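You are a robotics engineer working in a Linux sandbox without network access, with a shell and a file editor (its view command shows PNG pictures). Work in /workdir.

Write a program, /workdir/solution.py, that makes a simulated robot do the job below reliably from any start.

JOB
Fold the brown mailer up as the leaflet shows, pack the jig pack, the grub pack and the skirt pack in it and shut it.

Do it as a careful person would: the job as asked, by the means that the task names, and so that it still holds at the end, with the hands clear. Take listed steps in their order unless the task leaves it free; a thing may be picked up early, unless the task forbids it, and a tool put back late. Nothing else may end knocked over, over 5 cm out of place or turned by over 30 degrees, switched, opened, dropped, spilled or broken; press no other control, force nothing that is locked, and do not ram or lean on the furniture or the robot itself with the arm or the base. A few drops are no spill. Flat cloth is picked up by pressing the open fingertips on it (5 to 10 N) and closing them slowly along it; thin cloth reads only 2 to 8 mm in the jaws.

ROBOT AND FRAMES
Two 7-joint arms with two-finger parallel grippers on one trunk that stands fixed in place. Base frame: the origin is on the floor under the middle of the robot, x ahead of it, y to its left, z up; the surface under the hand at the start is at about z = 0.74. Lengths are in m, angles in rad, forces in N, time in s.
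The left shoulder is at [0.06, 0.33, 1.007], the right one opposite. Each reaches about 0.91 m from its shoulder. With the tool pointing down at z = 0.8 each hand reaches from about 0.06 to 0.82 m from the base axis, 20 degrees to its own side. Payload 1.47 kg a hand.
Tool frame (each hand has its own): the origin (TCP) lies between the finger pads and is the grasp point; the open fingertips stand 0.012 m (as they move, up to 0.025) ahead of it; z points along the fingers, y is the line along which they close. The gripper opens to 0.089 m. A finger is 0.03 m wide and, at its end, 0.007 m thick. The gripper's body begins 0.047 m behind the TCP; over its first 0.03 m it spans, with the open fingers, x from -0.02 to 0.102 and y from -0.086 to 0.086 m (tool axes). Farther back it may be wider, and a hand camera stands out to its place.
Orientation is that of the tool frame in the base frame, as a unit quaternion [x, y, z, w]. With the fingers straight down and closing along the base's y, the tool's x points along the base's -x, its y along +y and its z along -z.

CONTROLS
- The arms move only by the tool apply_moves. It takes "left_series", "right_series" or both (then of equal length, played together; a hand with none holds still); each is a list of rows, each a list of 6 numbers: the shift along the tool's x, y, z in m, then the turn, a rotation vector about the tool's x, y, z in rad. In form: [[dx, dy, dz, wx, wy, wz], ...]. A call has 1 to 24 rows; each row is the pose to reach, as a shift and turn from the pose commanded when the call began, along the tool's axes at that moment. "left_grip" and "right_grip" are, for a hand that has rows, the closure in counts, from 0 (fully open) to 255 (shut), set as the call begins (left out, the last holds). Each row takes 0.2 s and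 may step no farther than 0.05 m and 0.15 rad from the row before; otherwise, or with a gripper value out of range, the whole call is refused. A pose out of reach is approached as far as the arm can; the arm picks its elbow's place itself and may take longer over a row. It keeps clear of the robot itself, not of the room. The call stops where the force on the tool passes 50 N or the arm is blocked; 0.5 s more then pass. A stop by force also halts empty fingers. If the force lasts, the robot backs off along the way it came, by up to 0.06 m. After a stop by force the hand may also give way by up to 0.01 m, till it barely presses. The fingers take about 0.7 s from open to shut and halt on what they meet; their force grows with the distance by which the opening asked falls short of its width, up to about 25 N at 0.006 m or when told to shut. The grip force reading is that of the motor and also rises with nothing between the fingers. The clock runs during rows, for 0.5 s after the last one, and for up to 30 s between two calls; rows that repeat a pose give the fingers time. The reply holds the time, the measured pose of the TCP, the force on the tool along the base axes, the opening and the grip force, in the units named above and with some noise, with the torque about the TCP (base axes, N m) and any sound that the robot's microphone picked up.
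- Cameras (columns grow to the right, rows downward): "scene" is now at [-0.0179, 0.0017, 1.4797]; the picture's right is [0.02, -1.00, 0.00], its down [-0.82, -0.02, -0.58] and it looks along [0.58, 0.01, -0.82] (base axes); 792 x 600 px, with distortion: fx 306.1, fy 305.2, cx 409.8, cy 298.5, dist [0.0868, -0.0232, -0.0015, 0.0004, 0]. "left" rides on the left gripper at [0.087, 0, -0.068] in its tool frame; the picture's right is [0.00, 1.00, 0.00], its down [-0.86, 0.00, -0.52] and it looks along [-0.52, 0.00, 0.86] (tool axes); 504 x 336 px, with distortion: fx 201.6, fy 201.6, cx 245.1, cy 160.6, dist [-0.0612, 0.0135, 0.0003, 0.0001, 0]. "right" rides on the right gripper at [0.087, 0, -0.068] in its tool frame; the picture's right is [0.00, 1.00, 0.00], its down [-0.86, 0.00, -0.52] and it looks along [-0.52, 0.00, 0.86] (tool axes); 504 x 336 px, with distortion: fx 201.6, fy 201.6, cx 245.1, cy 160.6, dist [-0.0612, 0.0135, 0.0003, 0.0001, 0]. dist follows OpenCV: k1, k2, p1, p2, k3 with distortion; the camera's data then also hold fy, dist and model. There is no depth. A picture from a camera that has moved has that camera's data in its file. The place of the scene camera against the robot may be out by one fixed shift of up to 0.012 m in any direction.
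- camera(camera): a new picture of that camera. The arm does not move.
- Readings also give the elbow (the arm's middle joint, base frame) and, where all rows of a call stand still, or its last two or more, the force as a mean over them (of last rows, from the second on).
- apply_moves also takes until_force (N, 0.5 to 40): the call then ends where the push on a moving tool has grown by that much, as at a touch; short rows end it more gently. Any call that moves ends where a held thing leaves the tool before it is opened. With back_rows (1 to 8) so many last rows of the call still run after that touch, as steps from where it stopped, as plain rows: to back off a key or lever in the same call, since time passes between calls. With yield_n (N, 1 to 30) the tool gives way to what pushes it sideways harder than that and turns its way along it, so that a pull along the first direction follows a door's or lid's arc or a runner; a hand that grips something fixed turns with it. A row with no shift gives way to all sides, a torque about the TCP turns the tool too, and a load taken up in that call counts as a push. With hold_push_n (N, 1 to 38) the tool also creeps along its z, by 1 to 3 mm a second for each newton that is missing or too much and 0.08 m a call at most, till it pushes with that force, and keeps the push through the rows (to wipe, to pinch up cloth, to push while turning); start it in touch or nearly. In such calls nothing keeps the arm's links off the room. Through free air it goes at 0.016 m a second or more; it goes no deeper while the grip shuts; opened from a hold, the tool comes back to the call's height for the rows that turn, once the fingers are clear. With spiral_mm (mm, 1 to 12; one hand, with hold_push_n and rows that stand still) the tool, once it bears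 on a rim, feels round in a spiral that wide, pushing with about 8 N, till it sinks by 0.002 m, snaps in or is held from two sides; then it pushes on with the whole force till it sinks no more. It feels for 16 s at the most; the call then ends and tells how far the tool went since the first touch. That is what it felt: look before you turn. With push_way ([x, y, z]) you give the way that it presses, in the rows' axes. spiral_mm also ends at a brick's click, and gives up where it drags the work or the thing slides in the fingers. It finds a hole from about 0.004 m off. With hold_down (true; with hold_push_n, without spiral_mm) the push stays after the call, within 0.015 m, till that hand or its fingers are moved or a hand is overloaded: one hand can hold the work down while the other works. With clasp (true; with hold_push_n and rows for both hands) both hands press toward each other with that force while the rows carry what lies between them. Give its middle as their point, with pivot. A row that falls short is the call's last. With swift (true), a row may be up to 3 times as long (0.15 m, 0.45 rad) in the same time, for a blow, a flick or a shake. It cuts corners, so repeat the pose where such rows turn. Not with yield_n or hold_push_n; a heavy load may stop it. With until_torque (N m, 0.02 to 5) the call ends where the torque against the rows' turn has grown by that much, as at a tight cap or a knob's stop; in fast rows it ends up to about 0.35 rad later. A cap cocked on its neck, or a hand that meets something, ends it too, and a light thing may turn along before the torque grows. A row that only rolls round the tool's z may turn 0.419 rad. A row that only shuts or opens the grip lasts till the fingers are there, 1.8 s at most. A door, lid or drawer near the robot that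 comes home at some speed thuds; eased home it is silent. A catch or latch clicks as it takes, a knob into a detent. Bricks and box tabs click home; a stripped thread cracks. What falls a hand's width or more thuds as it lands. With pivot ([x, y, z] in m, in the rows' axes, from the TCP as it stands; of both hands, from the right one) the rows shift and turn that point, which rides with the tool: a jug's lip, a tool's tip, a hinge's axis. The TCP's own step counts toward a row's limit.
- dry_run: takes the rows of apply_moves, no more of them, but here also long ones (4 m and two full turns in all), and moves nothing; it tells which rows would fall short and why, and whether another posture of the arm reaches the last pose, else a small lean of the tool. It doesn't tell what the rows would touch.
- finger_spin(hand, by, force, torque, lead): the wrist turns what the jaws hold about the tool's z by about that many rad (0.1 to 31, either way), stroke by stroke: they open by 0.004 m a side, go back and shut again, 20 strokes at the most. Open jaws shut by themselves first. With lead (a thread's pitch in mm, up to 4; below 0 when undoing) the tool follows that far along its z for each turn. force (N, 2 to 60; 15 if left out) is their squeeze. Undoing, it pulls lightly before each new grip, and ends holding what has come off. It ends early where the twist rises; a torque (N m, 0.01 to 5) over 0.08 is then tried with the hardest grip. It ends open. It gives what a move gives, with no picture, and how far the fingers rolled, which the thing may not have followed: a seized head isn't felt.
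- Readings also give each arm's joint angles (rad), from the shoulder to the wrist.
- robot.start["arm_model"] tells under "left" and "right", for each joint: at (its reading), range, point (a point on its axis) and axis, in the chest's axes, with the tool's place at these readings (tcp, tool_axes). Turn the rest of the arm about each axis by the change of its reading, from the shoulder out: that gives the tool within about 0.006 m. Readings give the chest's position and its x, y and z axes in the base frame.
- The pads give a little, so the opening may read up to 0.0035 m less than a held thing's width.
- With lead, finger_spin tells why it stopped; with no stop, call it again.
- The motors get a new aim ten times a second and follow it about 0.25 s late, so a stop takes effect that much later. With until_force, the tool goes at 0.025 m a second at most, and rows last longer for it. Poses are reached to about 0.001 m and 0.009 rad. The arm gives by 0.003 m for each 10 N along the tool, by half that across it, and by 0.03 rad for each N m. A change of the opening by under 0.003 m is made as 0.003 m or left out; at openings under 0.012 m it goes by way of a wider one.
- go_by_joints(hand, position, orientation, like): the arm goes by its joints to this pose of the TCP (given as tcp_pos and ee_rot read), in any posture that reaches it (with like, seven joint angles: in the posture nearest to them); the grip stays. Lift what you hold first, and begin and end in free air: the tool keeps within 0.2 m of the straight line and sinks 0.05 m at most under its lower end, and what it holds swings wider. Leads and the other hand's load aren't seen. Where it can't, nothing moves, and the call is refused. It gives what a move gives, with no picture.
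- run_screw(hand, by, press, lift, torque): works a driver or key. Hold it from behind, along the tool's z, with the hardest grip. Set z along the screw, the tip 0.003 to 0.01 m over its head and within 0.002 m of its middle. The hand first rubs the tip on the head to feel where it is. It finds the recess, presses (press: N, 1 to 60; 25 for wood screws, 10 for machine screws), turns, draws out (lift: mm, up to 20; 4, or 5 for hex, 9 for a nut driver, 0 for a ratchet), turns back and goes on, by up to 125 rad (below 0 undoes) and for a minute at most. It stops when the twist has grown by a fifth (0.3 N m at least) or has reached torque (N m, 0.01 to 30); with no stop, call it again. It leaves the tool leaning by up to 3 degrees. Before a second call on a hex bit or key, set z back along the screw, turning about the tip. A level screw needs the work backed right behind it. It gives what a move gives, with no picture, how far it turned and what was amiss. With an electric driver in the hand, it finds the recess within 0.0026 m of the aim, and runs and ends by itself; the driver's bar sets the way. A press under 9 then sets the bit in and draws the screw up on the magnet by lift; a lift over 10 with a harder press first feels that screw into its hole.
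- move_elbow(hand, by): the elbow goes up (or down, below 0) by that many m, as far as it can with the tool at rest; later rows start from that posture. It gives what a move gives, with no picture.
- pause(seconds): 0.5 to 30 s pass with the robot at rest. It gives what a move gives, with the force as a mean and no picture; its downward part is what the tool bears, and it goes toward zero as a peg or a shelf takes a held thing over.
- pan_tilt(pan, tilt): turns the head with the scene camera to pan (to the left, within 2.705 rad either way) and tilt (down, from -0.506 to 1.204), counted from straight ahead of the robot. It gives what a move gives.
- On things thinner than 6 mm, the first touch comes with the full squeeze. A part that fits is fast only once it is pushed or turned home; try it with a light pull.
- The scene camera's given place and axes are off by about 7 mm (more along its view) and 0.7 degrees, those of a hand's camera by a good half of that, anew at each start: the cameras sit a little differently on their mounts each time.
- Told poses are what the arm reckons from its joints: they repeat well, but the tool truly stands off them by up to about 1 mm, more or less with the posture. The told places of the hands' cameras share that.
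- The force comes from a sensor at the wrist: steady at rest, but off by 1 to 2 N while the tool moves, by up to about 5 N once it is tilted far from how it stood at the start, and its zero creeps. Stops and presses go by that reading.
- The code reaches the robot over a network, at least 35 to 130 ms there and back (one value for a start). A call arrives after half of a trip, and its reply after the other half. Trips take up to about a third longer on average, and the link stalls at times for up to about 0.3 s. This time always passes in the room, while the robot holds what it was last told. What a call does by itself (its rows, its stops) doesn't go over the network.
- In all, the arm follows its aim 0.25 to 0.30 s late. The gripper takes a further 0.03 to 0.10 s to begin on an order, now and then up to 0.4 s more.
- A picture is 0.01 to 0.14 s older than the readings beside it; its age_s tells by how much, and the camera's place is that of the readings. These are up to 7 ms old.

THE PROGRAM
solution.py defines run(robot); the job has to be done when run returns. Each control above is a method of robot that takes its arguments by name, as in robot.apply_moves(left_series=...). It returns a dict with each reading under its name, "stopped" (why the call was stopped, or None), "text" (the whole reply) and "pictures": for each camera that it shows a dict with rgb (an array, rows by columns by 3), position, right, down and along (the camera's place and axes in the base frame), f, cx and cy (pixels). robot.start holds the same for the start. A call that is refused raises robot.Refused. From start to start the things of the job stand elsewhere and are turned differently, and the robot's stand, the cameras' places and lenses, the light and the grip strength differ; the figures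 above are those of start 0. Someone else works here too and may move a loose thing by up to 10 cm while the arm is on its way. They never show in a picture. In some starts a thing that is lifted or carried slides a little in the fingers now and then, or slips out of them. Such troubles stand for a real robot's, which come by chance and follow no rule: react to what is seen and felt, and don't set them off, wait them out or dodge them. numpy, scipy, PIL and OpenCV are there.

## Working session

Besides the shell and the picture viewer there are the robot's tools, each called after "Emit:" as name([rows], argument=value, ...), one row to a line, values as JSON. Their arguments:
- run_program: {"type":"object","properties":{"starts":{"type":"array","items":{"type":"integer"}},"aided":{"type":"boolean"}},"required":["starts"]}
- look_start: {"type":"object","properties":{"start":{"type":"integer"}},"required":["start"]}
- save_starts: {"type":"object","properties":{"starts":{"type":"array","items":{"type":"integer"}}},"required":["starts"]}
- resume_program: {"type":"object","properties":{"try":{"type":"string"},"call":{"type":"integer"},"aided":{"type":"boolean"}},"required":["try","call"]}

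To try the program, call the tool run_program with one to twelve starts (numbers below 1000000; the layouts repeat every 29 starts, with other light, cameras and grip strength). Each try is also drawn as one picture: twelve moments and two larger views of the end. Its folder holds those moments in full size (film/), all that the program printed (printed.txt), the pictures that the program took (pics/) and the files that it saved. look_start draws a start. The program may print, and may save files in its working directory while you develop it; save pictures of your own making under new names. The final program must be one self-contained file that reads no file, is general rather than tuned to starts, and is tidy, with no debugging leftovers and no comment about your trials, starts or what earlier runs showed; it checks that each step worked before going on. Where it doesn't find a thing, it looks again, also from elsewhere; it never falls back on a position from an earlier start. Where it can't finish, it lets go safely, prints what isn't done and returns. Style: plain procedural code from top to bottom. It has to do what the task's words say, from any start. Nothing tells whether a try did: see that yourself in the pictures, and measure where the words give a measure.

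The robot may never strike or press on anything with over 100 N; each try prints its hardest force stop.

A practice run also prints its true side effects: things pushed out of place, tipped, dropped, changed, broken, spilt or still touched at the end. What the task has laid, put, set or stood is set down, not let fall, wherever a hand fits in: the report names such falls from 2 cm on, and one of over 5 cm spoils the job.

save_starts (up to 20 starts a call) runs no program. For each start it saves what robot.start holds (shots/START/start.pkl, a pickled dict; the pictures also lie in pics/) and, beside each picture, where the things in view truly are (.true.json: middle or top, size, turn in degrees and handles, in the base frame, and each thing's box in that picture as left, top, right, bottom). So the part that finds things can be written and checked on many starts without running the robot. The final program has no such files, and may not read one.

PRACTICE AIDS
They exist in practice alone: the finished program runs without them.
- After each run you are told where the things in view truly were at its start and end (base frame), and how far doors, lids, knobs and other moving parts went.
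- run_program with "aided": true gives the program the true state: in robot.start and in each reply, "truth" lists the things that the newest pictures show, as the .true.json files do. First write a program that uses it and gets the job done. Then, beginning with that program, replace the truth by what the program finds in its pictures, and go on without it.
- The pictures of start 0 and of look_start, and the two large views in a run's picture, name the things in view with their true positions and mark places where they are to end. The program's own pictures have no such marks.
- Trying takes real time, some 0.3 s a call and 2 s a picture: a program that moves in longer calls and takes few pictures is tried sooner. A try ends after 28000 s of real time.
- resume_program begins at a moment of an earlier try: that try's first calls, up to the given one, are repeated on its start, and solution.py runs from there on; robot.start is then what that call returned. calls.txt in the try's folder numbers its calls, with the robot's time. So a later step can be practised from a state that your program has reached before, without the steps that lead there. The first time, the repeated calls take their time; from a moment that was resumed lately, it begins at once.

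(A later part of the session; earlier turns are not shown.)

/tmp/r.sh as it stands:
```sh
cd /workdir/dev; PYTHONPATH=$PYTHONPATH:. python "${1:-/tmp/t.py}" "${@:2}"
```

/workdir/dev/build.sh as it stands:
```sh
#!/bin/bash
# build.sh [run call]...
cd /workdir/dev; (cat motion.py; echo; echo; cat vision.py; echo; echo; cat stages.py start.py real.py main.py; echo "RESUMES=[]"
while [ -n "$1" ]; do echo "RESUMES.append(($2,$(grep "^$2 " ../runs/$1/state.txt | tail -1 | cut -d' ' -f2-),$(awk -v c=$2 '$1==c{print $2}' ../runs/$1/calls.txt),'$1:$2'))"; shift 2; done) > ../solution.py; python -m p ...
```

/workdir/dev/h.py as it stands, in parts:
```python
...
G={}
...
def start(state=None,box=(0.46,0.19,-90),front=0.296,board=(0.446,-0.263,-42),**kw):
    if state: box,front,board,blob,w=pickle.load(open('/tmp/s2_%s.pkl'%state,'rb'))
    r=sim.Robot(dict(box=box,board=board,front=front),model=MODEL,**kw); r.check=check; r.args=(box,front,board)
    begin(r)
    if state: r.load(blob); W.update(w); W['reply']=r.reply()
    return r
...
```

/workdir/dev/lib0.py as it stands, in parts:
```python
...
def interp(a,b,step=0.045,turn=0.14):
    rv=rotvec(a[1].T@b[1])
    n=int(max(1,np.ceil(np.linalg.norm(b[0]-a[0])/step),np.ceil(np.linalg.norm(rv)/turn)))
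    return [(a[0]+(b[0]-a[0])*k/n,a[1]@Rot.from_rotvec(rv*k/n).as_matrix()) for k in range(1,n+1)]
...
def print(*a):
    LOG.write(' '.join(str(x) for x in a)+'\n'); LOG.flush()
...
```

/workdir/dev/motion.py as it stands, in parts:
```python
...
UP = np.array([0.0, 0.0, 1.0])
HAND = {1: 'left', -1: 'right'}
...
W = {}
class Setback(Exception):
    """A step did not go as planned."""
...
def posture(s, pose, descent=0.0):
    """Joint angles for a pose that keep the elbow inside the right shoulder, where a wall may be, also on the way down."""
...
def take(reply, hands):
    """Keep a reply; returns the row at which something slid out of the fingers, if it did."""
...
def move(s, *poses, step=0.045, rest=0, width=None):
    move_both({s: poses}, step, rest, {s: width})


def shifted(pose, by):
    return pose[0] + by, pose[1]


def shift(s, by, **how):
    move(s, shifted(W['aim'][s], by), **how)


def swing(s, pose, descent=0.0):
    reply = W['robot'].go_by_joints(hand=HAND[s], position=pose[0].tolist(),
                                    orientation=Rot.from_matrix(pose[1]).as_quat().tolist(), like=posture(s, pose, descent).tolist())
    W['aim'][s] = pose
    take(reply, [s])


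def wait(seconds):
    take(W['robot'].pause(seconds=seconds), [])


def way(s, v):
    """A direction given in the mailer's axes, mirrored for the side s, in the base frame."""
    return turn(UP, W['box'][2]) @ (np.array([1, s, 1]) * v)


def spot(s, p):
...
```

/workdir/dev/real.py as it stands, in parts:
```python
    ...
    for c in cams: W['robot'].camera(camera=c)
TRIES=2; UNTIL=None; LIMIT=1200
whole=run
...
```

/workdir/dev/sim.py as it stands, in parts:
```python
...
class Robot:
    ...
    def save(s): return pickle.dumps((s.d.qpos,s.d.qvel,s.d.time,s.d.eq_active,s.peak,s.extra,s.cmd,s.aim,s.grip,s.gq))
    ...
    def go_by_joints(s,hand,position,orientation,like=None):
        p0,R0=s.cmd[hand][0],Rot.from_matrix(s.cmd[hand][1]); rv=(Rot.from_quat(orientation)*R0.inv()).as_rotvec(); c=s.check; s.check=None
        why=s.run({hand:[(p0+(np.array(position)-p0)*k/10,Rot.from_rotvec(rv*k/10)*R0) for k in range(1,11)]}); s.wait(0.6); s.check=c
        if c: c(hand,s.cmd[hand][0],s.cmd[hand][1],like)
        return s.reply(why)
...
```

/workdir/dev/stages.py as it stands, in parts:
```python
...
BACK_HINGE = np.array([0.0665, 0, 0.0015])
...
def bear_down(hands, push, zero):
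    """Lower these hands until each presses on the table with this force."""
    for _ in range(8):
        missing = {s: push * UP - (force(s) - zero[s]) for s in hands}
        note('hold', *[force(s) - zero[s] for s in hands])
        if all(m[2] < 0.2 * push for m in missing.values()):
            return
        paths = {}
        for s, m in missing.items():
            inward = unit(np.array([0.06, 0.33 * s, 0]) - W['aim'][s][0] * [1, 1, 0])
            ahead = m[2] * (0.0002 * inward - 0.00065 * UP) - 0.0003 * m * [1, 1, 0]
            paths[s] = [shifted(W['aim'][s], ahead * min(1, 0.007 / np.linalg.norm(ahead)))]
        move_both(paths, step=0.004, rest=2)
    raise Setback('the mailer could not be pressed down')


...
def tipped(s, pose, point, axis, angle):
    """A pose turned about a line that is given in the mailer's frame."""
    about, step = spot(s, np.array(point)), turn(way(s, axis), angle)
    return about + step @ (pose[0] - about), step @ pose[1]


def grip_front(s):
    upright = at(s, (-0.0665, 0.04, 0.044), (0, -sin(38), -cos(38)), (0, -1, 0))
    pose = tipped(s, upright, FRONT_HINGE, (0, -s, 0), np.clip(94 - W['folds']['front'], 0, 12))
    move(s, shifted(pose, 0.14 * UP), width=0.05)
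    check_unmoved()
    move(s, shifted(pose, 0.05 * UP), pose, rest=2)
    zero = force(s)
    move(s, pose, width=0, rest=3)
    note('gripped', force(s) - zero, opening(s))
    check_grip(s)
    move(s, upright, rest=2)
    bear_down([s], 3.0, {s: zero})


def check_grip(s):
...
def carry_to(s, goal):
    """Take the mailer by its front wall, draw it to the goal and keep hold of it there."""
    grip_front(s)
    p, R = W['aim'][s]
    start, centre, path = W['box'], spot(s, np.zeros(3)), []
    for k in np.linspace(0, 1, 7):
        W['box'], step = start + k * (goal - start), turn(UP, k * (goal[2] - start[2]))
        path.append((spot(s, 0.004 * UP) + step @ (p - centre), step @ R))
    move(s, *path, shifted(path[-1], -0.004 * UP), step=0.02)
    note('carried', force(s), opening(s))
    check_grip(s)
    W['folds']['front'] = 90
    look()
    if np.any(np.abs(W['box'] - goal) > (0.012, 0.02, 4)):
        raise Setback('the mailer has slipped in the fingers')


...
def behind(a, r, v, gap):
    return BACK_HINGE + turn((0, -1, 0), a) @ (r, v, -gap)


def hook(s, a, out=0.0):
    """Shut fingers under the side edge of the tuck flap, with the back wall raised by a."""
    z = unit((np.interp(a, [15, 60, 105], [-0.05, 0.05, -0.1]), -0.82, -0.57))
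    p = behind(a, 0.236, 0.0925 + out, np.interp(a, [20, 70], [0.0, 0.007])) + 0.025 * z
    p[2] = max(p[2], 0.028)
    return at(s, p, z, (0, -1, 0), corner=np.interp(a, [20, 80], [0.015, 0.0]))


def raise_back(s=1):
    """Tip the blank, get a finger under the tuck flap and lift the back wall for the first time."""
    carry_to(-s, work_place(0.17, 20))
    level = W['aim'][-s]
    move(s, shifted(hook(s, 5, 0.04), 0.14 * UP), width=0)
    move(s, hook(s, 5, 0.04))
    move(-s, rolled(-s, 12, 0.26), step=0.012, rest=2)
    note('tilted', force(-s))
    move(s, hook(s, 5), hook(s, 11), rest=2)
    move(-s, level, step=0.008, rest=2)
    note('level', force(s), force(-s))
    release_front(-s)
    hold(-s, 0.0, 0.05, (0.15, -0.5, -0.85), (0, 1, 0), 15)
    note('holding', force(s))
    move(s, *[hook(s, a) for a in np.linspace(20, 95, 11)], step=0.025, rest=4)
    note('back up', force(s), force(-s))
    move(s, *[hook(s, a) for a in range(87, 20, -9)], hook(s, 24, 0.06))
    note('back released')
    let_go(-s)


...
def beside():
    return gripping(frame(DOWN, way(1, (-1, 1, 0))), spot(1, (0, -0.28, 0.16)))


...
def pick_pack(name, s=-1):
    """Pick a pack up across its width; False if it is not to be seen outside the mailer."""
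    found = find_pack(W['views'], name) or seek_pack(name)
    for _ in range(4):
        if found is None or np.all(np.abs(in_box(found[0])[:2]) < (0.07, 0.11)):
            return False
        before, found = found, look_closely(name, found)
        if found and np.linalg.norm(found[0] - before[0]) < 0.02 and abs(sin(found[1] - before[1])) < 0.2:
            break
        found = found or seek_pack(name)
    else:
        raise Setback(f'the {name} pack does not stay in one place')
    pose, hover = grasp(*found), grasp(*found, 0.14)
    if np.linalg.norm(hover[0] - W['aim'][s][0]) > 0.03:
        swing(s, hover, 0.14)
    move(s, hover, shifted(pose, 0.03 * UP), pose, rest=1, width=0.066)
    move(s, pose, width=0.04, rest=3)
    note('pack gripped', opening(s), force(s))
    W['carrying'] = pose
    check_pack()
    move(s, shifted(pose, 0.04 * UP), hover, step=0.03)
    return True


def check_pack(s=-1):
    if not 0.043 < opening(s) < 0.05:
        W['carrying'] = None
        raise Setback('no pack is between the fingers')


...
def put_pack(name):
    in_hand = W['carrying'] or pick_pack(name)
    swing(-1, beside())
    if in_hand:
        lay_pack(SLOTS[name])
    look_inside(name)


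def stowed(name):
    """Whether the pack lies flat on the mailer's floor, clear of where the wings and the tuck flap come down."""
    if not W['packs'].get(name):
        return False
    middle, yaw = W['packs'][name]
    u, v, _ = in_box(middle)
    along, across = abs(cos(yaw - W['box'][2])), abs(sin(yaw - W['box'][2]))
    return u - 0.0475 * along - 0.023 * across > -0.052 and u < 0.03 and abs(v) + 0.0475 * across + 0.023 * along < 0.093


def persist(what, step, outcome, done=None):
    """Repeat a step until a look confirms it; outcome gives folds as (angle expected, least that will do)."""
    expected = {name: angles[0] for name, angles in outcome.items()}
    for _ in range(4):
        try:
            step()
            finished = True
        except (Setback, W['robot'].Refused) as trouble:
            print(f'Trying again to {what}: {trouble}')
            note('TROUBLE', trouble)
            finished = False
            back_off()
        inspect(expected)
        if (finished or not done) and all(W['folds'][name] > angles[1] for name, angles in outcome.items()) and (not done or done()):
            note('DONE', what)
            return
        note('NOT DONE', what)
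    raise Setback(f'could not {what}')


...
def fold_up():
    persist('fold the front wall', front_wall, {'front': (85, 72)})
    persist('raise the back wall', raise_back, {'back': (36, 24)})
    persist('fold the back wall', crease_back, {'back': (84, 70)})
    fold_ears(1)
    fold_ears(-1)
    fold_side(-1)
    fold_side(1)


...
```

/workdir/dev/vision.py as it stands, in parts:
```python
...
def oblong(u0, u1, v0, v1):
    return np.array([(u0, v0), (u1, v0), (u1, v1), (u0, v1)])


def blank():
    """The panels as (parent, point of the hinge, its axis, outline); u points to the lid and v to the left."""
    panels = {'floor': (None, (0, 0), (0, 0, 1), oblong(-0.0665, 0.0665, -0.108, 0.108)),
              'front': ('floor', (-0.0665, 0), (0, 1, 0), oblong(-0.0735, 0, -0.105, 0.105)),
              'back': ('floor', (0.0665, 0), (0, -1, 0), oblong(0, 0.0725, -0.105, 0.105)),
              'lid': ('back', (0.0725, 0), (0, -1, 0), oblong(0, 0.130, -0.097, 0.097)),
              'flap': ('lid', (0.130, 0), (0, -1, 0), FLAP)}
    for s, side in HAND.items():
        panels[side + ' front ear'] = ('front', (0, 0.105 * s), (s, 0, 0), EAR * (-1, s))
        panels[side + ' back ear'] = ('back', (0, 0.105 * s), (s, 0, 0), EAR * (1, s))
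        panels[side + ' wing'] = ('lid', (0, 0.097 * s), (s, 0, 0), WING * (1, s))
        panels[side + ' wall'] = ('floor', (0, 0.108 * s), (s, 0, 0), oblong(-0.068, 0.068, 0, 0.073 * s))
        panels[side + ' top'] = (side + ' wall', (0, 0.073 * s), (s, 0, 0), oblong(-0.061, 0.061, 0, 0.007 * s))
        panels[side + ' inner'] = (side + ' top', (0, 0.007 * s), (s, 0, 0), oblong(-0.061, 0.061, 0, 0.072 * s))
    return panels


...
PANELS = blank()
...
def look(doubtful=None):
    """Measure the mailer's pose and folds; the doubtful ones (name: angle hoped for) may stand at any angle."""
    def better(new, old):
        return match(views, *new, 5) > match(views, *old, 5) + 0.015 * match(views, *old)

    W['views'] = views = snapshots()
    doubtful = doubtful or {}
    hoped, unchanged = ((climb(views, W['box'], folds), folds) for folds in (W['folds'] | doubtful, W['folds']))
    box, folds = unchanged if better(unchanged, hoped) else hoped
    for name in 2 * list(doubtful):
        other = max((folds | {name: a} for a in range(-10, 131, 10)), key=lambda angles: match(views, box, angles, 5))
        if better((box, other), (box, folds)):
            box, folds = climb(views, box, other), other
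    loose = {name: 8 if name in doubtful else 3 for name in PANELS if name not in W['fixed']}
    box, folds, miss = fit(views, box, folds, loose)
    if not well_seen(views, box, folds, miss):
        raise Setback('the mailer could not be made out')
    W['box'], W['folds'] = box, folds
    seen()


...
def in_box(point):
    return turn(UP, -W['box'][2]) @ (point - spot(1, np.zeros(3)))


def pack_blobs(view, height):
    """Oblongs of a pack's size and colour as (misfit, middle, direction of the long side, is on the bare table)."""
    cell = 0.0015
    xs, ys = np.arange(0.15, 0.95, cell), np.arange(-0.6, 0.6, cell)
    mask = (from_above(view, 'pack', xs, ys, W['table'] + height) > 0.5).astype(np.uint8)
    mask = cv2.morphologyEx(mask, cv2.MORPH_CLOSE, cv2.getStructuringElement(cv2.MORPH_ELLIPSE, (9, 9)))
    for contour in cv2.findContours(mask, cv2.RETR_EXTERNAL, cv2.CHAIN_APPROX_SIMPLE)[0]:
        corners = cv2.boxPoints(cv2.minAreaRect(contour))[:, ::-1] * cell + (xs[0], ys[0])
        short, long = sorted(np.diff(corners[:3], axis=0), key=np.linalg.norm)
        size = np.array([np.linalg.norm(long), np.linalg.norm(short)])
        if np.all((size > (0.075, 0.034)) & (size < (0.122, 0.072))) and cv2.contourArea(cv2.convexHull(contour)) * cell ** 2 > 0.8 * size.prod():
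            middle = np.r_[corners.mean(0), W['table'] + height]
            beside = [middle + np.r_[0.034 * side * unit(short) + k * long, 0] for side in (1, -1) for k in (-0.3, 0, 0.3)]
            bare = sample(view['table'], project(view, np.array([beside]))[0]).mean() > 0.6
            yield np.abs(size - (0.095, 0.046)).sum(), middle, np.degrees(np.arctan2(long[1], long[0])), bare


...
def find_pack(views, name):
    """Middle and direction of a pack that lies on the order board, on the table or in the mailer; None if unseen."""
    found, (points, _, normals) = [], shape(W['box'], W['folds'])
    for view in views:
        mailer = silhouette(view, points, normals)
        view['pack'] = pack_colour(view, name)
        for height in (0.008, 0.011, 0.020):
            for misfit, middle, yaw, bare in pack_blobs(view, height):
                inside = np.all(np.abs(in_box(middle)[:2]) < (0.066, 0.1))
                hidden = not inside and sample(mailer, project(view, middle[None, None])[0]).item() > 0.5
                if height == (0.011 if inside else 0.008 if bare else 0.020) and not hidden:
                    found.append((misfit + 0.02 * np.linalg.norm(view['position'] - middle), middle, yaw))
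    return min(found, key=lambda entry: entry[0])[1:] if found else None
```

```bash
cd /workdir/dev; cp stages.py /tmp/stages_c11a.py; python - <<'E'
s=open('motion.py').read()
s=s.replace("""    return int(re.search(r'row (\\d+)', why).group(1))""","""    row = re.search(r'row (\\d+)', why)
    return int(row.group(1)) if row else 1""")
a=s.index("def swing("); b=s.index("def wait(")
s=s[:a]+'''def swing(s, pose, descent=0.0):
    """Go to a pose by the joints, in a good posture; if no way is found, ask again from a little higher."""
    goal = dict(position=pose[0].tolist(), orientation=Rot.from_matrix(pose[1]).as_quat().tolist(), like=posture(s, pose, descent).tolist())
    for _ in range(5):
        try:
            reply = W['robot'].go_by_joints(hand=HAND[s], **goal)
        except W['robot'].Refused:
            shift(s, 0.01 * UP)
            continue
        W['aim'][s] = pose
        if not take(reply, [s]):
            return
    raise Setback(f'the {HAND[s]} arm found no way to its pose')


'''+s[b:]
open('motion.py','w').write(s)
s=open('vision.py').read()
s=s.replace("'floor': (None, (0, 0), (0, 0, 1), oblong(-0.0665, 0.0665, -0.108, 0.108))","'floor': (None, (0.0665, 0), (0, 1, 0), oblong(-0.133, 0, -0.108, 0.108))")
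s=s.replace("'front': ('floor', (-0.0665, 0),","'front': ('floor', (-0.133, 0),")
s=s.replace("'back': ('floor', (0.0665, 0),","'back': (None, (0.0665, 0),")
s=s.replace("('floor', (0, 0.108 * s),","('floor', (-0.0665, 0.108 * s),")
open('vision.py','w').write(s)
s=open('stages.py').read()
s=s.replace("""np.clip(94 - W['folds']['front'], 0, 12))
""","""np.clip(94 - W['folds']['front'], 0, 12))
    pose = tipped(s, pose, BACK_HINGE, (0, s, 0), W['folds']['floor'])
""")
s=s.replace("""    move(s, upright, rest=2)
    bear_down([s], 3.0, {s: zero})
""","""    move(s, upright, rest=2)
    bear_down([s], 3.0, {s: zero})
    W['folds'].update(floor=0, front=90, back=W['folds']['back'] + W['folds']['floor'])
""")
s=s.replace("""    W['folds']['front'] = 90
    look()""","""    look()""")
s=s.replace("""    for _ in range(8):
        missing""","""    for _ in range(14):
        missing""")
s=s.replace("""    p = behind(a, 0.236, 0.0925 + out, np.interp""","""    p = behind(a, 0.236, out + np.interp(a, [20, 95], [0.0925, 0.1025]), np.interp""")
s=s.replace("raise_back, {'back': (36, 24)})","raise_back, {'back': (36, 24), 'floor': (0, -20)})")
s=s.replace("""    in_hand = W['carrying'] or pick_pack(name)
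    swing(-1, beside())
    if in_hand:
""","""    in_hand = W['carrying'] or pick_pack(name)
    swing(-1, beside())
    if in_hand:
        check_pack()
""")
open('stages.py','w').write(s)
E
cat > /tmp/t.py <<'E'
from h import *
r=start('15_raise_the_back_wall')
old=G['move']; n=[0]
def mv(s,*poses,**k):
    if len(poses)==11 and n[0]==0 and len(sys.argv)>1:
        n[0]=1; old(s,*poses[:int(sys.argv[1])],step=0.025); raise Setback('injected')
    else: old(s,*poses,**k)
G['move']=mv
persist('raise the back wall', raise_back, {'back': (36, 24), 'floor': (0, -20)})
print(W['folds'])
persist('fold the back wall', crease_back, {'back': (84, 70)})
E
V=1 /tmp/r.sh /tmp/t.py 7 | cut -c1-220; grep -n "def go_by_joints" -A8 sim.py | cut -c1-200
```

```text
 83.1 unmoved [0. 0. 0.] FW=79 (0.356, 0.189, 0.3, 0.0) || 
 86.3 gripped [0.07 0.01 0.05] 0.0027  || front wall|R tip 11N, front wall|R link ~5mm
 91.1 carried [-1.3  0.4  3.3] 0.0027 FW=90 (0.43, 0.17, 19.9, 0.0) || front wall|R tip 6N, front wall|R link ~5mm
 91.6 fit 550 534 0.001  || front wall|R tip 6N, front wall|R link ~5mm
 91.6 seen [-1.3, -0.3, -0.0]   || 
 99.2 tilted [-0.03  0.03 -0.19] FW=86 RWT=2 (0.432, 0.165, 20.8, 12.2) || front wall|R tip 6N, front wall|R link ~5mm
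102.8 level [-0.4  0.7 -0.4] [ 0.8 -1.8  2.8] FW=94 BW=3 lid=2 RWT=-0 (0.431, 0.168, 19.6, 4.4) || front wall|R tip 8N, front wall|R link ~5mm, L body|L lid wing ~6mm, L tip|tuck flap 1N
111.7 unmoved [0. 0. 0.] FW=79 (0.431, 0.168, 19.5, 5.5) || front wall|R tip 8N, L tip|tuck flap 1N, front wall|R link ~5mm
116.9 holding [-0.   0.2 -0.8] BW=7 lid=6 (0.432, 0.168, 19.3, 0.0) || L tip|tuck flap 1N
Trying again to raise the back wall: injected
120.3 TROUBLE injected BW=60 lid=10 || L tip|tuck flap 2N, L rib|tuck flap 2N
135.8 fit 730 518 0.002 BW=24 lid=-1 (0.437, 0.17, 19.0, 23.8) || L rib|tuck flap 1N, L tip|tuck flap 1N, R body|R front ear ~2mm, front wall|R knuckle ~4mm, R front ear|R knuckle ~0mm, R elbow|R front ear ~3mm, front wa
135.8 seen [-5.8, -2.0, -0.1] BW 1/24 ROW -5/0  || 
135.8 NOT DONE raise the back wall  || 
141.3 unmoved [0. 0. 0.]  || 
144.5 gripped [-0.13 -0.02  0.15] 0.0027 FW=84 (0.439, 0.171, 18.9, 23.8) || front wall|R tip 16N, front wall|R link ~8mm
148.3 carried [ 1.9 -0.1 20.2] 0.0026 FW=90 (0.433, 0.17, 19.5, 0.1) || front wall|R tip 13N, front wall|R link ~7mm
148.8 fit 515 500 0.0 (0.433, 0.17, 19.5, 0.0) || front wall|R tip 11N, front wall|R link ~7mm
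148.8 seen [-1.3, -0.0, 0.0]   || 
156.4 tilted [-0.19  0.06  0.14] FW=85 RWT=5 RIW=4 (0.432, 0.166, 20.9, 12.0) || front wall|R tip 11N, front wall|R link ~5mm
160.0 level [0. 0. 0.] [ 1.7 -4.9 15.1] FW=90 RWT=-0 RIW=-0 (0.432, 0.167, 20.0, 0.0) || front wall|R tip 5N, front wall|R link ~5mm
168.9 unmoved [0.   0.01 0.  ] FW=79 (0.433, 0.168, 20.0, 11.5) || front wall|R tip 5N, front wall|R link ~5mm, front wall|R body 0N, R body|R front ear ~7mm, R box|R front ear ~7mm, L tip|tuck flap 0N
Trying again to raise the back wall: the mailer has moved
168.9 TROUBLE the mailer has moved  || 
185.0 fit 731 514 0.002 (0.438, 0.17, 20.0, 23.8) || L tip|tuck flap 0N
185.0 seen [-5.8, -2.1, -0.0] BW 1/24 ROW -6/0  || 
185.0 NOT DONE raise the back wall  || 
190.5 unmoved [0. 0. 0.]  || 
193.7 gripped [-0.09 -0.07  0.14] 0.0027 FW=84 (0.44, 0.17, 20.0, 23.7) || front wall|R tip 16N
197.5 carried [ 5.2 -2.7 20.2] 0.0026 FW=89 (0.434, 0.169, 19.9, 0.0) || front wall|R tip 13N, front wall|R link ~7mm
198.0 fit 514 473 0.001  || front wall|R tip 12N, front wall|R link ~7mm
198.0 seen [-1.5, 0.1, -0.1]   || 
205.6 tilted [-0.17  0.06  0.14] FW=85 RWT=5 RIW=4 (0.432, 0.165, 21.0, 12.0) || front wall|R tip 12N, front wall|R link ~5mm
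209.2 level [0. 0. 0.] [ 1.7 -5.1 14.9] FW=90 RWT=-0 RIW=-0 (0.432, 0.167, 20.0, 0.0) || front wall|R tip 5N, front wall|R link ~5mm
218.1 unmoved [0.   0.01 0.  ] FW=79 (0.434, 0.168, 20.0, 11.7) || front wall|R tip 5N, front wall|R link ~5mm, front wall|R body 1N, R box|R front ear ~7mm, R body|R front ear ~8mm, L tip|tuck flap 0N
Trying again to raise the back wall: the mailer has moved
218.1 TROUBLE the mailer has moved  || 
234.2 fit 838 704 0.007 (0.438, 0.169, 20.0, 23.8) || 
234.2 seen [-4.6, -1.7, 0.0] BW 1/24  || 
234.2 NOT DONE raise the back wall  || 
239.7 unmoved [0. 0. 0.]  || 
242.9 gripped [ 0.09  0.04 -0.1 ] 0.0027 FW=75 (0.437, 0.169, 20.0, 23.1) || front wall|R body ~5mm, front wall|R link ~5mm, front wall|R tip 12N
252.5 carried [ 0.3 -0.4  3.2] 0.0027 FW=90 (0.43, 0.168, 19.9, 0.0) || front wall|R tip 6N, front wall|R body ~6mm, front wall|R link ~5mm
253.0 fit 464 459 0.0  || front wall|R tip 5N, front wall|R body ~6mm, front wall|R link ~5mm
253.0 seen [-0.9, 0.2, 0.0]   || 
260.6 tilted [-0.14 -0.    0.09] FW=82 RWT=5 RIW=5 (0.43, 0.164, 21.5, 13.7) || front wall|R tip 5N, front wall|R body ~5mm, front wall|R link ~5mm
264.2 level [0. 0. 0.] [ 0.3 -1.3  2.5] FW=90 RWT=0 RIW=0 (0.43, 0.167, 20.0, 0.0) || front wall|R tip 5N, front wall|R body ~5mm, front wall|R link ~5mm
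273.1 unmoved [0.   0.01 0.  ] FW=79 (0.431, 0.169, 19.9, 11.6) || front wall|R tip 5N, front wall|R body 0N, front wall|R link ~5mm, R body|R front ear ~6mm, L tip|tuck flap 0N
Trying again to raise the back wall: the mailer has moved
273.1 TROUBLE the mailer has moved  || 
289.2 fit 722 517 0.002 (0.435, 0.17, 19.9, 23.8) || L tip|tuck flap 0N
289.2 seen [-5.9, -2.1, -0.1] BW 1/24 LFE -4/0 LIW -5/-0 ROW -7/0 RWT 4/-0 RIW 4/-0  || 
289.2 NOT DONE raise the back wall  || 
197:    def go_by_joints(s,hand,position,orientation,like=None):
198-        p0,R0=s.cmd[hand][0],Rot.from_matrix(s.cmd[hand][1]); rv=(Rot.from_quat(orientation)*R0.inv()).as_rotvec(); c=s.check; s.check=None
199-        why=s.run({hand:[(p0+(np.array(position)-p0)*k/10,Rot.from_rotvec(rv*k/10)*R0) for k in range(1,11)]}); s.wait(0.6); s.check=c
200-        if c: c(hand,s.cmd[hand][0],s.cmd[hand][1],like)
201-        return s.reply(why)
202-    def pause(s,seconds): s.wait(seconds); return s.reply(None,True)
203-    def camera(s,camera):
204-        if camera=='scene': o=np.array([-0.0179,0.0017,1.4797]); z=np.array([0.58,0,-0.82]); x=np.array([0,-1.,0]); W,H,f=792,600,306.
205-        else:Traceback (most recent call last):
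  File "/tmp/t.py", line 9, in <module>
    persist('raise the back wall', raise_back, {'back': (36, 24), 'floor': (0, -20)})
    ~~~~~~~^^^^^^^^^^^^^^^^^^^^^^^^^^^^^^^^^^^^^^^^^^^^^^^^^^^^^^^^^^^^^^^^^^^^^^^^^^
  File "stages", line 795, in persist
Setback: could not raise the back wall
```

```bash
cd /workdir/dev; python - <<'E'
s=open('vision.py').read()
s=s.replace("for name in PANELS if name not in W['fixed']}\n    box, folds, miss","for name in PANELS if name in doubtful or name not in W['fixed']}\n    box, folds, miss")
open('vision.py','w').write(s)
s=open('stages.py').read()
s=s.replace("""    level = W['aim'][-s]
    move(s, shifted(hook(s, 5, 0.04), 0.14 * UP), width=0)""","""    level, start = W['aim'][-s], max(11, W['folds']['back'] + 5)
    move(s, shifted(hook(s, 5, 0.04), 0.14 * UP), width=0)""")
s=s.replace("hook(s, 5), hook(s, 11), rest=2)","hook(s, 5), hook(s, start), rest=2)")
s=s.replace("np.linspace(20, 95, 11)], step=0.025","np.linspace(start + 9, 95, 11)], step=0.025")
open('stages.py','w').write(s)
E
V=1 /tmp/r.sh /tmp/t.py 7 | cut -c1-200 | tail -n +9;  V=1 /tmp/r.sh /tmp/t.py | cut -c1-200 | tail -n +9
```

```text
116.9 holding [-0.   0.2 -0.8] BW=7 lid=6 (0.432, 0.168, 19.3, 0.0) || L tip|tuck flap 1N
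Trying again to raise the back wall: injected
120.3 TROUBLE injected BW=60 lid=10 || L tip|tuck flap 2N, L rib|tuck flap 2N
135.8 fit 837 821 0.001 BW=24 lid=-1 (0.437, 0.17, 19.0, 23.8) || L rib|tuck flap 1N, L tip|tuck flap 1N, R body|R front ear ~2mm, front wall|R knuckle ~4mm, R front ear|R knuckle ~0mm, R elbow|R fron
135.8 seen [-5.3, -2.0, 0.0] BW 1/24  || 
135.8 NOT DONE raise the back wall  || 
141.3 unmoved [0. 0. 0.]  || 
144.5 gripped [ 0.02  0.02 -0.05] 0.0027 (0.436, 0.17, 19.0, 23.5) || front wall|R link ~5mm, front wall|R tip 12N
151.7 carried [ 0.1 -0.3  3. ] 0.0027 FW=90 (0.43, 0.169, 19.9, 0.0) || front wall|R tip 6N, front wall|R link ~5mm
152.2 fit 486 485 0.001  || front wall|R tip 6N, front wall|R link ~5mm
152.2 seen [-1.3, -0.2, -0.0]   || 
159.8 tilted [-0.17  0.04  0.1 ] FW=82 RWT=5 RIW=4 (0.431, 0.165, 21.5, 13.8) || front wall|R tip 6N, front wall|R link ~5mm
163.6 level [-0.07  0.25 -0.16] [ 0.4 -1.3  2.1] FW=90 BW=28 RWT=0 RIW=-0 (0.431, 0.169, 19.9, 0.0) || front wall|R tip 6N, front wall|R link ~5mm, L body|L lid wing 1N, L tip|tuck flap 1N
172.5 unmoved [0. 0. 0.] FW=79 (0.431, 0.169, 19.8, 0.0) || front wall|R tip 6N, L tip|tuck flap 0N, front wall|R link ~5mm
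177.7 holding [ 0.05  0.02 -0.15]  || L tip|tuck flap 0N
181.5 back up [ 0.7  0.5 -0.2] [ 0.6  0.6 15.9] BW=92 lid=7 (0.43, 0.169, 19.8, 0.0) || L tip|tuck flap 0N, L rib|tuck flap 2N
184.1 back released BW=40 lid=-1 || L rib|tuck flap 1N
197.6 fit 718 704 0.0  || 
197.6 seen [-0.6, -0.1, 0.0]   || 
197.6 DONE raise the back wall  || 
{'floor': np.float64(-0.4892661664018317), 'front': np.float64(78.90308582062717), 'back': np.float64(39.66575950649818), 'lid': np.float64(-0.9017882445878586), 'flap': np.float64(0.2827197293661949)
199.3 unmoved [0. 0. 0.]  || 
212.7 back 105 [ 0.6  0.8 -0.2] BW=102 lid=6 (0.428, 0.168, 20.2, 1.7) || L rib|tuck flap 1N, L tip|tuck flap 1N
216.9 overbend 130.9 [1.1 0.3 3.3] BW=132 lid=1 (0.427, 0.168, 20.5, 0.0) || L tip|tuck flap 2N, L tip|lid 3N, back wall|L tip 3N
218.3 overbend 133.7 [1.2 0.4 4.7] BW=135 LBE=-2 RBE=-2 (0.427, 0.168, 20.6, 0.0) || back wall|L tip 4N
219.7 overbend 136.3 [1.4 0.5 7. ] BW=137 || back wall|L tip 6N
221.1 overbend 138.6 [ 1.8  0.7 10.4] BW=140 LBE=-5 RBE=-5 || back wall|L tip 9N
222.5 overbend 140.7 [ 2.1  0.8 14.8] BW=142 || back wall|L tip 13N
226.5 held (0.427, 0.167, 20.6, 0.0) || back wall|L tip 13N
230.7 back wall BW=74 LBE=-0 RBE=-0 (0.419, 0.164, 22.5, 0.0) || back wall|L tip 13N, back wall|L rib 2N, L body|lid ~1mm, L body|L lid wing 1N
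243.4 fit 711 691 0.0  || 
243.4 seen [-0.2, -0.2, -0.0]   || 
243.4 DONE fold the back wall  || 
116.9 holding [-0.   0.2 -0.8] BW=7 lid=6 (0.432, 0.168, 19.3, 0.0) || L tip|tuck flap 1N
123.3 back up [ 0.7  0.6 -0.1] [ 0.5  0.4 16.4] BW=92 || L tip|tuck flap 2N, L rib|tuck flap 2N
125.9 back released BW=40 lid=-1 || L rib|tuck flap 1N
139.4 fit 711 700 0.0  || 
139.4 seen [-0.5, -0.4, -0.0]   || 
139.4 DONE raise the back wall  || 
{'floor': np.float64(-0.6850626457694622), 'front': np.float64(79.12422944296404), 'back': np.float64(39.334841533555945), 'lid': np.float64(-0.23136412534334883), 'flap': np.float64(-0.11905734726566
141.1 unmoved [0. 0. 0.]  || 
154.5 back 105 [ 0.6  0.8 -0.2] BW=102 lid=6 (0.429, 0.167, 19.7, 1.7) || L rib|tuck flap 1N, L tip|tuck flap 1N
158.7 overbend 130.9 [1.1 0.3 3.3] BW=132 lid=1 (0.428, 0.167, 20.0, 0.0) || L tip|tuck flap 2N, L tip|lid 3N, back wall|L tip 3N
160.1 overbend 133.7 [1.2 0.4 4.7] BW=135 LBE=-2 RBE=-2 || back wall|L tip 4N
161.5 overbend 136.3 [1.4 0.5 6.9] BW=137 || back wall|L tip 6N
162.9 overbend 138.6 [ 1.8  0.6 10.3] BW=140 LBE=-5 RBE=-5 (0.428, 0.167, 20.1, 0.0) || back wall|L tip 9N
164.3 overbend 140.7 [ 2.1  0.7 14.7] BW=142 || back wall|L tip 13N
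168.3 held  || back wall|L tip 13N
172.5 back wall BW=74 LBE=-0 RBE=-0 (0.42, 0.164, 22.0, 0.0) || back wall|L tip 13N, back wall|L rib 2N, L body|L lid wing 1N, L body|lid ~1mm
185.2 fit 761 734 0.001  || 
185.2 seen [-0.2, -0.0, -0.1] lid 5/-0  || 
185.2 DONE fold the back wall  || 
```

```bash
cd /workdir; ls *.png dev/*.png /tmp/*leaf* 2>/dev/null | head; python - <<'E'
from PIL import Image
im=Image.open('/workdir/runs/058_start5/film.png'); print(im.size)
import glob
fs=sorted(glob.glob('/workdir/runs/058_start5/film/*')); print(fs[-1], Image.open(fs[-1]).size)
a=Image.open(fs[-1]); w,h=a.size
a.crop((int(w*0.25),int(h*0.03),int(w*0.7),int(h*0.5))).resize((1000,785),Image.LANCZOS).save('/tmp/leaf_end.png')
E
```

```text
dev/a.png
dev/m0.png
dev/m1.png
(1280, 1000)
/workdir/runs/058_start5/film/11_783s.png (640, 400)
```

```bash
cd /workdir; python - <<'E'
from PIL import Image
a=Image.open('/workdir/runs/058_start5/film.png').crop((0,600,1280,1000))
import glob
fs=sorted(glob.glob('/workdir/runs/058_start5/pics/*scene.png')); b=Image.open(fs[-1]); print(fs[-1],b.size)
b=b.crop((230,60,530,330)).resize((900,810),Image.LANCZOS)
c=Image.new('RGB',(1280,1210)); c.paste(b,(0,0)); c.paste(a,(0,810)); c.save('/tmp/leaf_end.png')
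E
```

```text
/workdir/runs/058_start5/pics/549_scene.png (792, 600)
```

View /tmp/leaf_end.png

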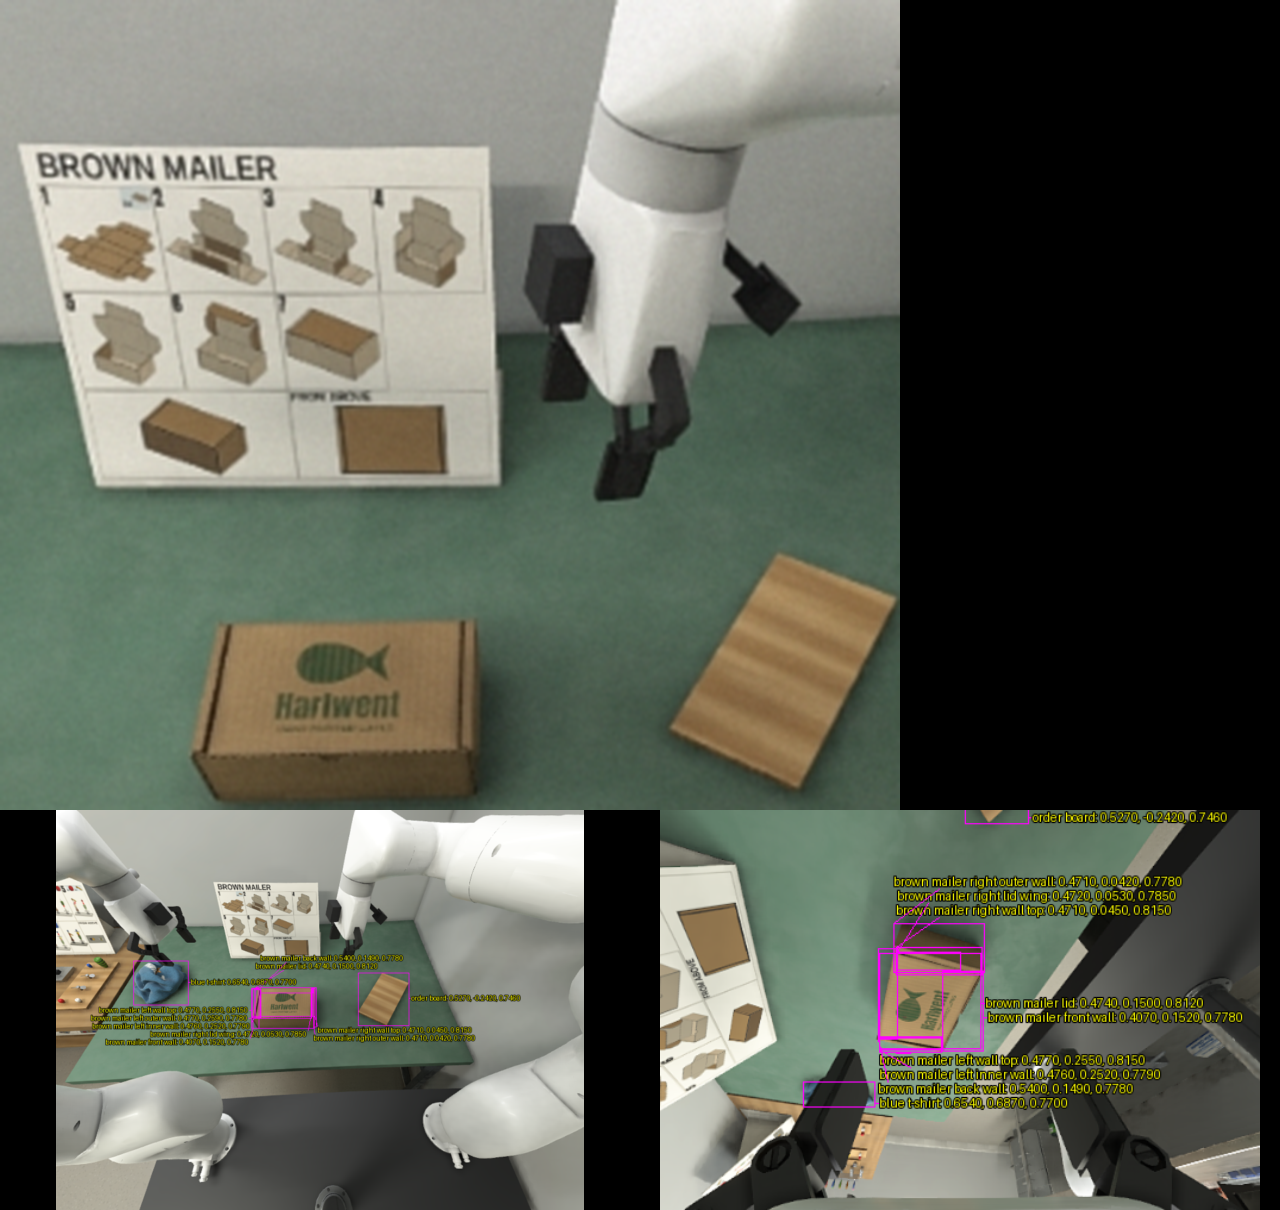

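```bash
cd /workdir/dev; python - <<'E'
s=open('stages.py').read()
a=s.index("def stowed("); b=s.index("def persist(")
s=s[:a]+'''def stowed(name):
    """Whether the pack was last seen lying on the mailer's floor."""
    return W['packs'].get(name) is not None and over_floor(W['packs'][name][0])


'''+s[b:]
s=s.replace("if found is None or np.all(np.abs(in_box(found[0])[:2]) < (0.07, 0.11)):","if found is None or over_floor(found[0]):")
open('stages.py','w').write(s)
s=open('vision.py').read()
s=s.replace("""def pack_blobs(""","""def over_floor(point):
    return np.all(np.abs(in_box(point)[:2]) < (0.066, 0.1))


def pack_blobs(""")
s=s.replace("inside = np.all(np.abs(in_box(middle)[:2]) < (0.066, 0.1))","inside = over_floor(middle)")
open('vision.py','w').write(s)
E
sed -i 's/^TRIES=2;/TRIES=3;/' real.py; ./build.sh; python -m pyflakes ../solution.py 2>&1 | head
```

```text
python3.13: No module named pyflakes
```

Emit:
run_program(starts=[18,9,31,33,35,36,39,40,43,46,47,48], aided=true)

```text
start 18: the program ran to its end; ended at 802 s after 531 calls; force stops 0; side effects: none; picture: runs/059_start18/film.png
truly, at the start (base frame, m): brown mailer middle [0.481, 0.194, 0.741], turned -116.0 degrees; jig pack middle [0.479, -0.32, 0.76], turned 18.0 degrees; brown mailer inside top [0.485, 0.192, 0.743], turned -116.0 degrees; grub pack middle [0.45, -0.246, 0.76], turned 21.0 degrees; skirt pack middle [0.42, -0.172, 0.76], turned 25.0 degrees; order board middle [0.45, -0.246, 0.746], turned 21.0 degrees; brown mailer front wall middle [0.389, 0.239, 0.741], turned to 0.0 degrees (shut 90.0, open 0.0); brown mailer left outer wall middle [0.545, 0.324, 0.741], turned to 0.0 degrees (shut 90.0, open 0.0); brown mailer back wall middle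 [0.574, 0.148, 0.741], turned to -0.0 degrees (shut 90.0, open 0.0); brown mailer left front ear middle [0.449, 0.36, 0.741], turned to -0.0 degrees (shut 90.0, open 0.0); brown mailer left wall top middle [0.563, 0.36, 0.741], turned to 0.0 degrees (shut 90.0, open 0.0); brown mailer left back ear middle [0.632, 0.27, 0.741], turned to 0.0 degrees (shut 90.0, open 0.0); brown mailer right outer wall middle [0.417, 0.064, 0.741], turned to 0.0 degrees (shut 90.0, open 0.0); brown mailer right front ear middle [0.33, 0.118, 0.741], turned to -0.0 degrees (shut 90.0, open 0.0); brown mailer left inner wall middle [0.58, 0.395, 0.741], turned to 0.0 degrees (shut 90.0, open 0.0); brown mailer right back ear middle [0.513, 0.028, 0.741], turned to 0.0 degrees (shut 90.0, open 0.0)
truly, at the end (base frame, m): brown mailer right wall top middle [0.471, 0.044, 0.815], turned to 84.1 degrees (shut 90.0, open 0.0); brown mailer left wall top middle [0.478, 0.254, 0.815], turned to 84.8 degrees (shut 90.0, open 0.0); brown mailer right lid wing middle [0.472, 0.052, 0.784], turned to 89.2 degrees (shut 90.0, open 0.0); brown mailer right outer wall middle [0.471, 0.04, 0.778], turned to 89.7 degrees (shut 90.0, open 0.0); brown mailer right inner wall middle [0.471, 0.048, 0.779], turned to 95.3 degrees (shut 90.0, open 0.0); brown mailer left lid wing middle [0.479, 0.246, 0.784], turned to 89.2 degrees (shut 90.0, open 0.0); brown mailer left outer wall middle [0.478, 0.257, 0.778], turned to 89.7 degrees (shut 90.0, open 0.0); brown mailer left inner wall middle [0.478, 0.25, 0.779], turned to 94.6 degrees (shut 90.0, open 0.0); brown mailer lid middle [0.475, 0.149, 0.812], turned to 91.5 degrees (shut 90.0, open 0.0); brown mailer back wall middle [0.54, 0.147, 0.778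], turned to 91.0 degrees (shut 90.0, open 0.0); brown mailer front wall middle [0.408, 0.151, 0.778], turned to 89.5 degrees (shut 90.0, open 0.0); order board middle [0.45, -0.246, 0.746], turned 21.0 degrees
truly, parts that move: brown mailer front wall turns from 90 (shut) to 0 (open) degrees: 0 at the start, 0 to 140.8 on the way, 89.5 at the end; brown mailer left outer wall turns from 90 (shut) to 0 (open) degrees: 0 at the start, 0 to 90.2 on the way, 89.7 at the end; brown mailer back wall turns from 90 (shut) to 0 (open) degrees: -0 at the start, -0 to 143.8 on the way, 91 at the end; brown mailer left front ear turns from 90 (shut) to 0 (open) degrees: -0 at the start, -11.8 to 163.3 on the way, 89.6 at the end; brown mailer left wall top turns from 90 (shut) to 0 (open) degrees: 0 at the start, 0 to 99 on the way, 84.8 at the end; brown mailer left back ear turns from 90 (shut) to 0 (open) degrees: 0 at the start, -16.9 to 155.5 on the way, 89.6 at the end; brown mailer right outer wall turns from 90 (shut) to 0 (open) degrees: 0 at the start, -2.3 to 90.3 on the way, 89.7 at the end; brown mailer right front ear turns from 90 (shut) to 0 (open) degrees: -0 at the start, -11.8 to 163 on the way, 89.6 at the end
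The mailer is folded, packed and shut.

start 9: the program ran to its end; ended at 877 s after 600 calls; force stops 0; side effects: none; picture: runs/059_start9/film.png
truly, at the start (base frame, m): brown mailer middle [0.573, 0.24, 0.741], turned -78.0 degrees; jig pack middle [0.682, -0.175, 0.76], turned -175.0 degrees; brown mailer inside top [0.577, 0.241, 0.743], turned -78.0 degrees; grub pack middle [0.694, -0.254, 0.76], turned -172.0 degrees; skirt pack middle [0.705, -0.334, 0.76], turned -168.0 degrees; brown mailer front wall middle [0.472, 0.219, 0.741], turned to 0.0 degrees (shut 90.0, open 0.0); brown mailer left front ear middle [0.446, 0.352, 0.741], turned to -0.0 degrees (shut 90.0, open 0.0); brown mailer right front ear middle [0.501, 0.087, 0.741], turned to -0.0 degrees (shut 90.0, open 0.0); brown mailer left outer wall middle [0.543, 0.382, 0.741], turned to 0.0 degrees (shut 90.0, open 0.0); brown mailer right outer wall middle [0.602, 0.098, 0.741], turned to 0.0 degrees (shut 90.0, open 0.0); brown mailer left wall top middle [0.535, 0.421, 0.741], turned to 0.0 degrees (shut 90.0, open 0.0); brown mailer back wall middle [0.674, 0.261, 0.741], turned to -0.0 degrees (shut 90.0, open 0.0); brown mailer right wall top middle [0.61, 0.059, 0.741], turned to 0.0 degrees (shut 90.0, open 0.0); brown mailer left inner wall middle [0.527, 0.46, 0.741], turned to 0.0 degrees (shut 90.0, open 0.0); brown mailer left back ear middle [0.645, 0.393, 0.741], turned to 0.0 degrees (shut 90.0, open 0.0); brown mailer right inner wall middle [0.618, 0.021, 0.741], turned to 0.0 degrees (shut 90.0, open 0.0)
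truly, at the end (base frame, m): brown mailer right wall top middle [0.513, 0.044, 0.815], turned to 85.1 degrees (shut 90.0, open 0.0); brown mailer left wall top middle [0.519, 0.255, 0.815], turned to 85.0 degrees (shut 90.0, open 0.0); brown mailer right lid wing middle [0.514, 0.052, 0.784], turned to 89.2 degrees (shut 90.0, open 0.0); brown mailer right outer wall middle [0.513, 0.041, 0.778], turned to 89.6 degrees (shut 90.0, open 0.0); brown mailer right inner wall middle [0.513, 0.048, 0.779], turned to 94.3 degrees (shut 90.0, open 0.0); brown mailer left lid wing middle [0.52, 0.247, 0.784], turned to 89.2 degrees (shut 90.0, open 0.0); brown mailer left outer wall middle [0.519, 0.258, 0.778], turned to 89.6 degrees (shut 90.0, open 0.0); brown mailer left inner wall middle [0.519, 0.251, 0.779], turned to 94.5 degrees (shut 90.0, open 0.0); brown mailer lid middle [0.516, 0.15, 0.812], turned to 91.5 degrees (shut 90.0, open 0.0); brown mailer front wall middle [0.449, 0.152, 0.778], turned to 89.5 degrees (shut 90.0, open 0.0); brown mailer back wall middle [0.582, 0.148, 0.778], turned to 91.0 degrees (shut 90.0, open 0.0); order board middle [0.694, -0.254, 0.746], turned -172.0 degrees
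truly, parts that move: brown mailer front wall turns from 90 (shut) to 0 (open) degrees: 0 at the start, 0 to 142.8 on the way, 89.5 at the end; brown mailer left front ear turns from 90 (shut) to 0 (open) degrees: -0 at the start, -17.1 to 163.1 on the way, 89.6 at the end; brown mailer right front ear turns from 90 (shut) to 0 (open) degrees: -0 at the start, -17.1 to 161.7 on the way, 89.6 at the end; brown mailer left outer wall turns from 90 (shut) to 0 (open) degrees: 0 at the start, 0 to 90.3 on the way, 89.6 at the end; brown mailer right outer wall turns from 90 (shut) to 0 (open) degrees: 0 at the start, -2.3 to 90.3 on the way, 89.6 at the end; brown mailer left wall top turns from 90 (shut) to 0 (open) degrees: 0 at the start, 0 to 98.1 on the way, 85 at the end; brown mailer back wall turns from 90 (shut) to 0 (open) degrees: -0 at the start, -0 to 142 on the way, 91 at the end; brown mailer right wall top turns from 90 (shut) to 0 (open) degrees: 0 at the start, -0.3 to 99.2 on the way, 85.1 at the end
Trying again to pack the jig pack: no pack is between the fingers

start 31: the program ran to its end; ended at 867 s after 575 calls; force stops 0; side effects: none; picture: runs/059_start31/film.png
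truly, at the start (base frame, m): brown mailer middle [0.571, 0.018, 0.741], turned -54.0 degrees; jig pack middle [0.603, -0.318, 0.76], turned 94.0 degrees; brown mailer inside top [0.574, 0.02, 0.743], turned -54.0 degrees; grub pack middle [0.523, -0.327, 0.76], turned 97.0 degrees; skirt pack middle [0.444, -0.337, 0.76], turned 100.0 degrees; order board middle [0.523, -0.327, 0.746], turned 97.0 degrees; brown mailer left front ear middle [0.409, 0.067, 0.741], turned to -0.0 degrees (shut 90.0, open 0.0); brown mailer left outer wall middle [0.486, 0.135, 0.741], turned to 0.0 degrees (shut 90.0, open 0.0); brown mailer left wall top middle [0.462, 0.168, 0.741], turned to 0.0 degrees (shut 90.0, open 0.0); brown mailer front wall middle [0.488, -0.042, 0.741], turned to 0.0 degrees (shut 90.0, open 0.0); brown mailer left inner wall middle [0.439, 0.199, 0.741], turned to 0.0 degrees (shut 90.0, open 0.0); brown mailer left back ear middle [0.574, 0.187, 0.741], turned to 0.0 degrees (shut 90.0, open 0.0); brown mailer right front ear middle [0.568, -0.151, 0.741], turned to -0.0 degrees (shut 90.0, open 0.0); brown mailer back wall middle [0.654, 0.079, 0.741], turned to -0.0 degrees (shut 90.0, open 0.0)
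truly, at the end (base frame, m): brown mailer right wall top middle [0.474, 0.046, 0.815], turned to 82.5 degrees (shut 90.0, open 0.0); brown mailer left wall top middle [0.479, 0.257, 0.815], turned to 84.4 degrees (shut 90.0, open 0.0); brown mailer right lid wing middle [0.475, 0.054, 0.784], turned to 89.2 degrees (shut 90.0, open 0.0); brown mailer right outer wall middle [0.474, 0.043, 0.778], turned to 89.7 degrees (shut 90.0, open 0.0); brown mailer right inner wall middle [0.474, 0.05, 0.779], turned to 96.9 degrees (shut 90.0, open 0.0); brown mailer left lid wing middle [0.479, 0.249, 0.784], turned to 89.2 degrees (shut 90.0, open 0.0); brown mailer left outer wall middle [0.479, 0.26, 0.778], turned to 89.7 degrees (shut 90.0, open 0.0); brown mailer left inner wall middle [0.479, 0.253, 0.779], turned to 95.0 degrees (shut 90.0, open 0.0); brown mailer lid middle [0.477, 0.151, 0.812], turned to 91.5 degrees (shut 90.0, open 0.0); brown mailer back wall middle [0.542, 0.15, 0.778], turned to 91.0 degrees (shut 90.0, open 0.0); brown mailer front wall middle [0.41, 0.153, 0.778], turned to 89.5 degrees (shut 90.0, open 0.0); order board middle [0.523, -0.327, 0.746], turned 97.0 degrees; blue t-shirt middle [0.754, 0.587, 0.77], its own corners (two of the hem, then the upper outer ends) [[0.788, 0.7, 0.743], [0.696, 0.592, 0.742], [0.711, 0.578, 0.754], [0.829, 0.626, 0.741]], the middle of its top edge [0.725, 0.524, 0.745], 19% lying open
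truly, parts that move: brown mailer left front ear turns from 90 (shut) to 0 (open) degrees: -0 at the start, -17.1 to 161.2 on the way, 89.6 at the end; brown mailer left outer wall turns from 90 (shut) to 0 (open) degrees: 0 at the start, 0 to 90.1 on the way, 89.7 at the end; brown mailer left wall top turns from 90 (shut) to 0 (open) degrees: 0 at the start, -0.1 to 98.8 on the way, 84.4 at the end; brown mailer front wall turns from 90 (shut) to 0 (open) degrees: 0 at the start, 0 to 142.8 on the way, 89.5 at the end; brown mailer left inner wall turns from 90 (shut) to 0 (open) degrees: 0 at the start, 0 to 109.2 on the way, 95 at the end; brown mailer left back ear turns from 90 (shut) to 0 (open) degrees: 0 at the start, -5.8 to 154.7 on the way, 89.6 at the end; brown mailer right front ear turns from 90 (shut) to 0 (open) degrees: -0 at the start, -17.1 to 162.8 on the way, 89.6 at the end; brown mailer back wall turns from 90 (shut) to 0 (open) degrees: -0 at the start, -0 to 138.4 on the way, 91 at the end
Trying again to pack the jig pack: no pack is between the fingers
The mailer is folded, packed and shut.

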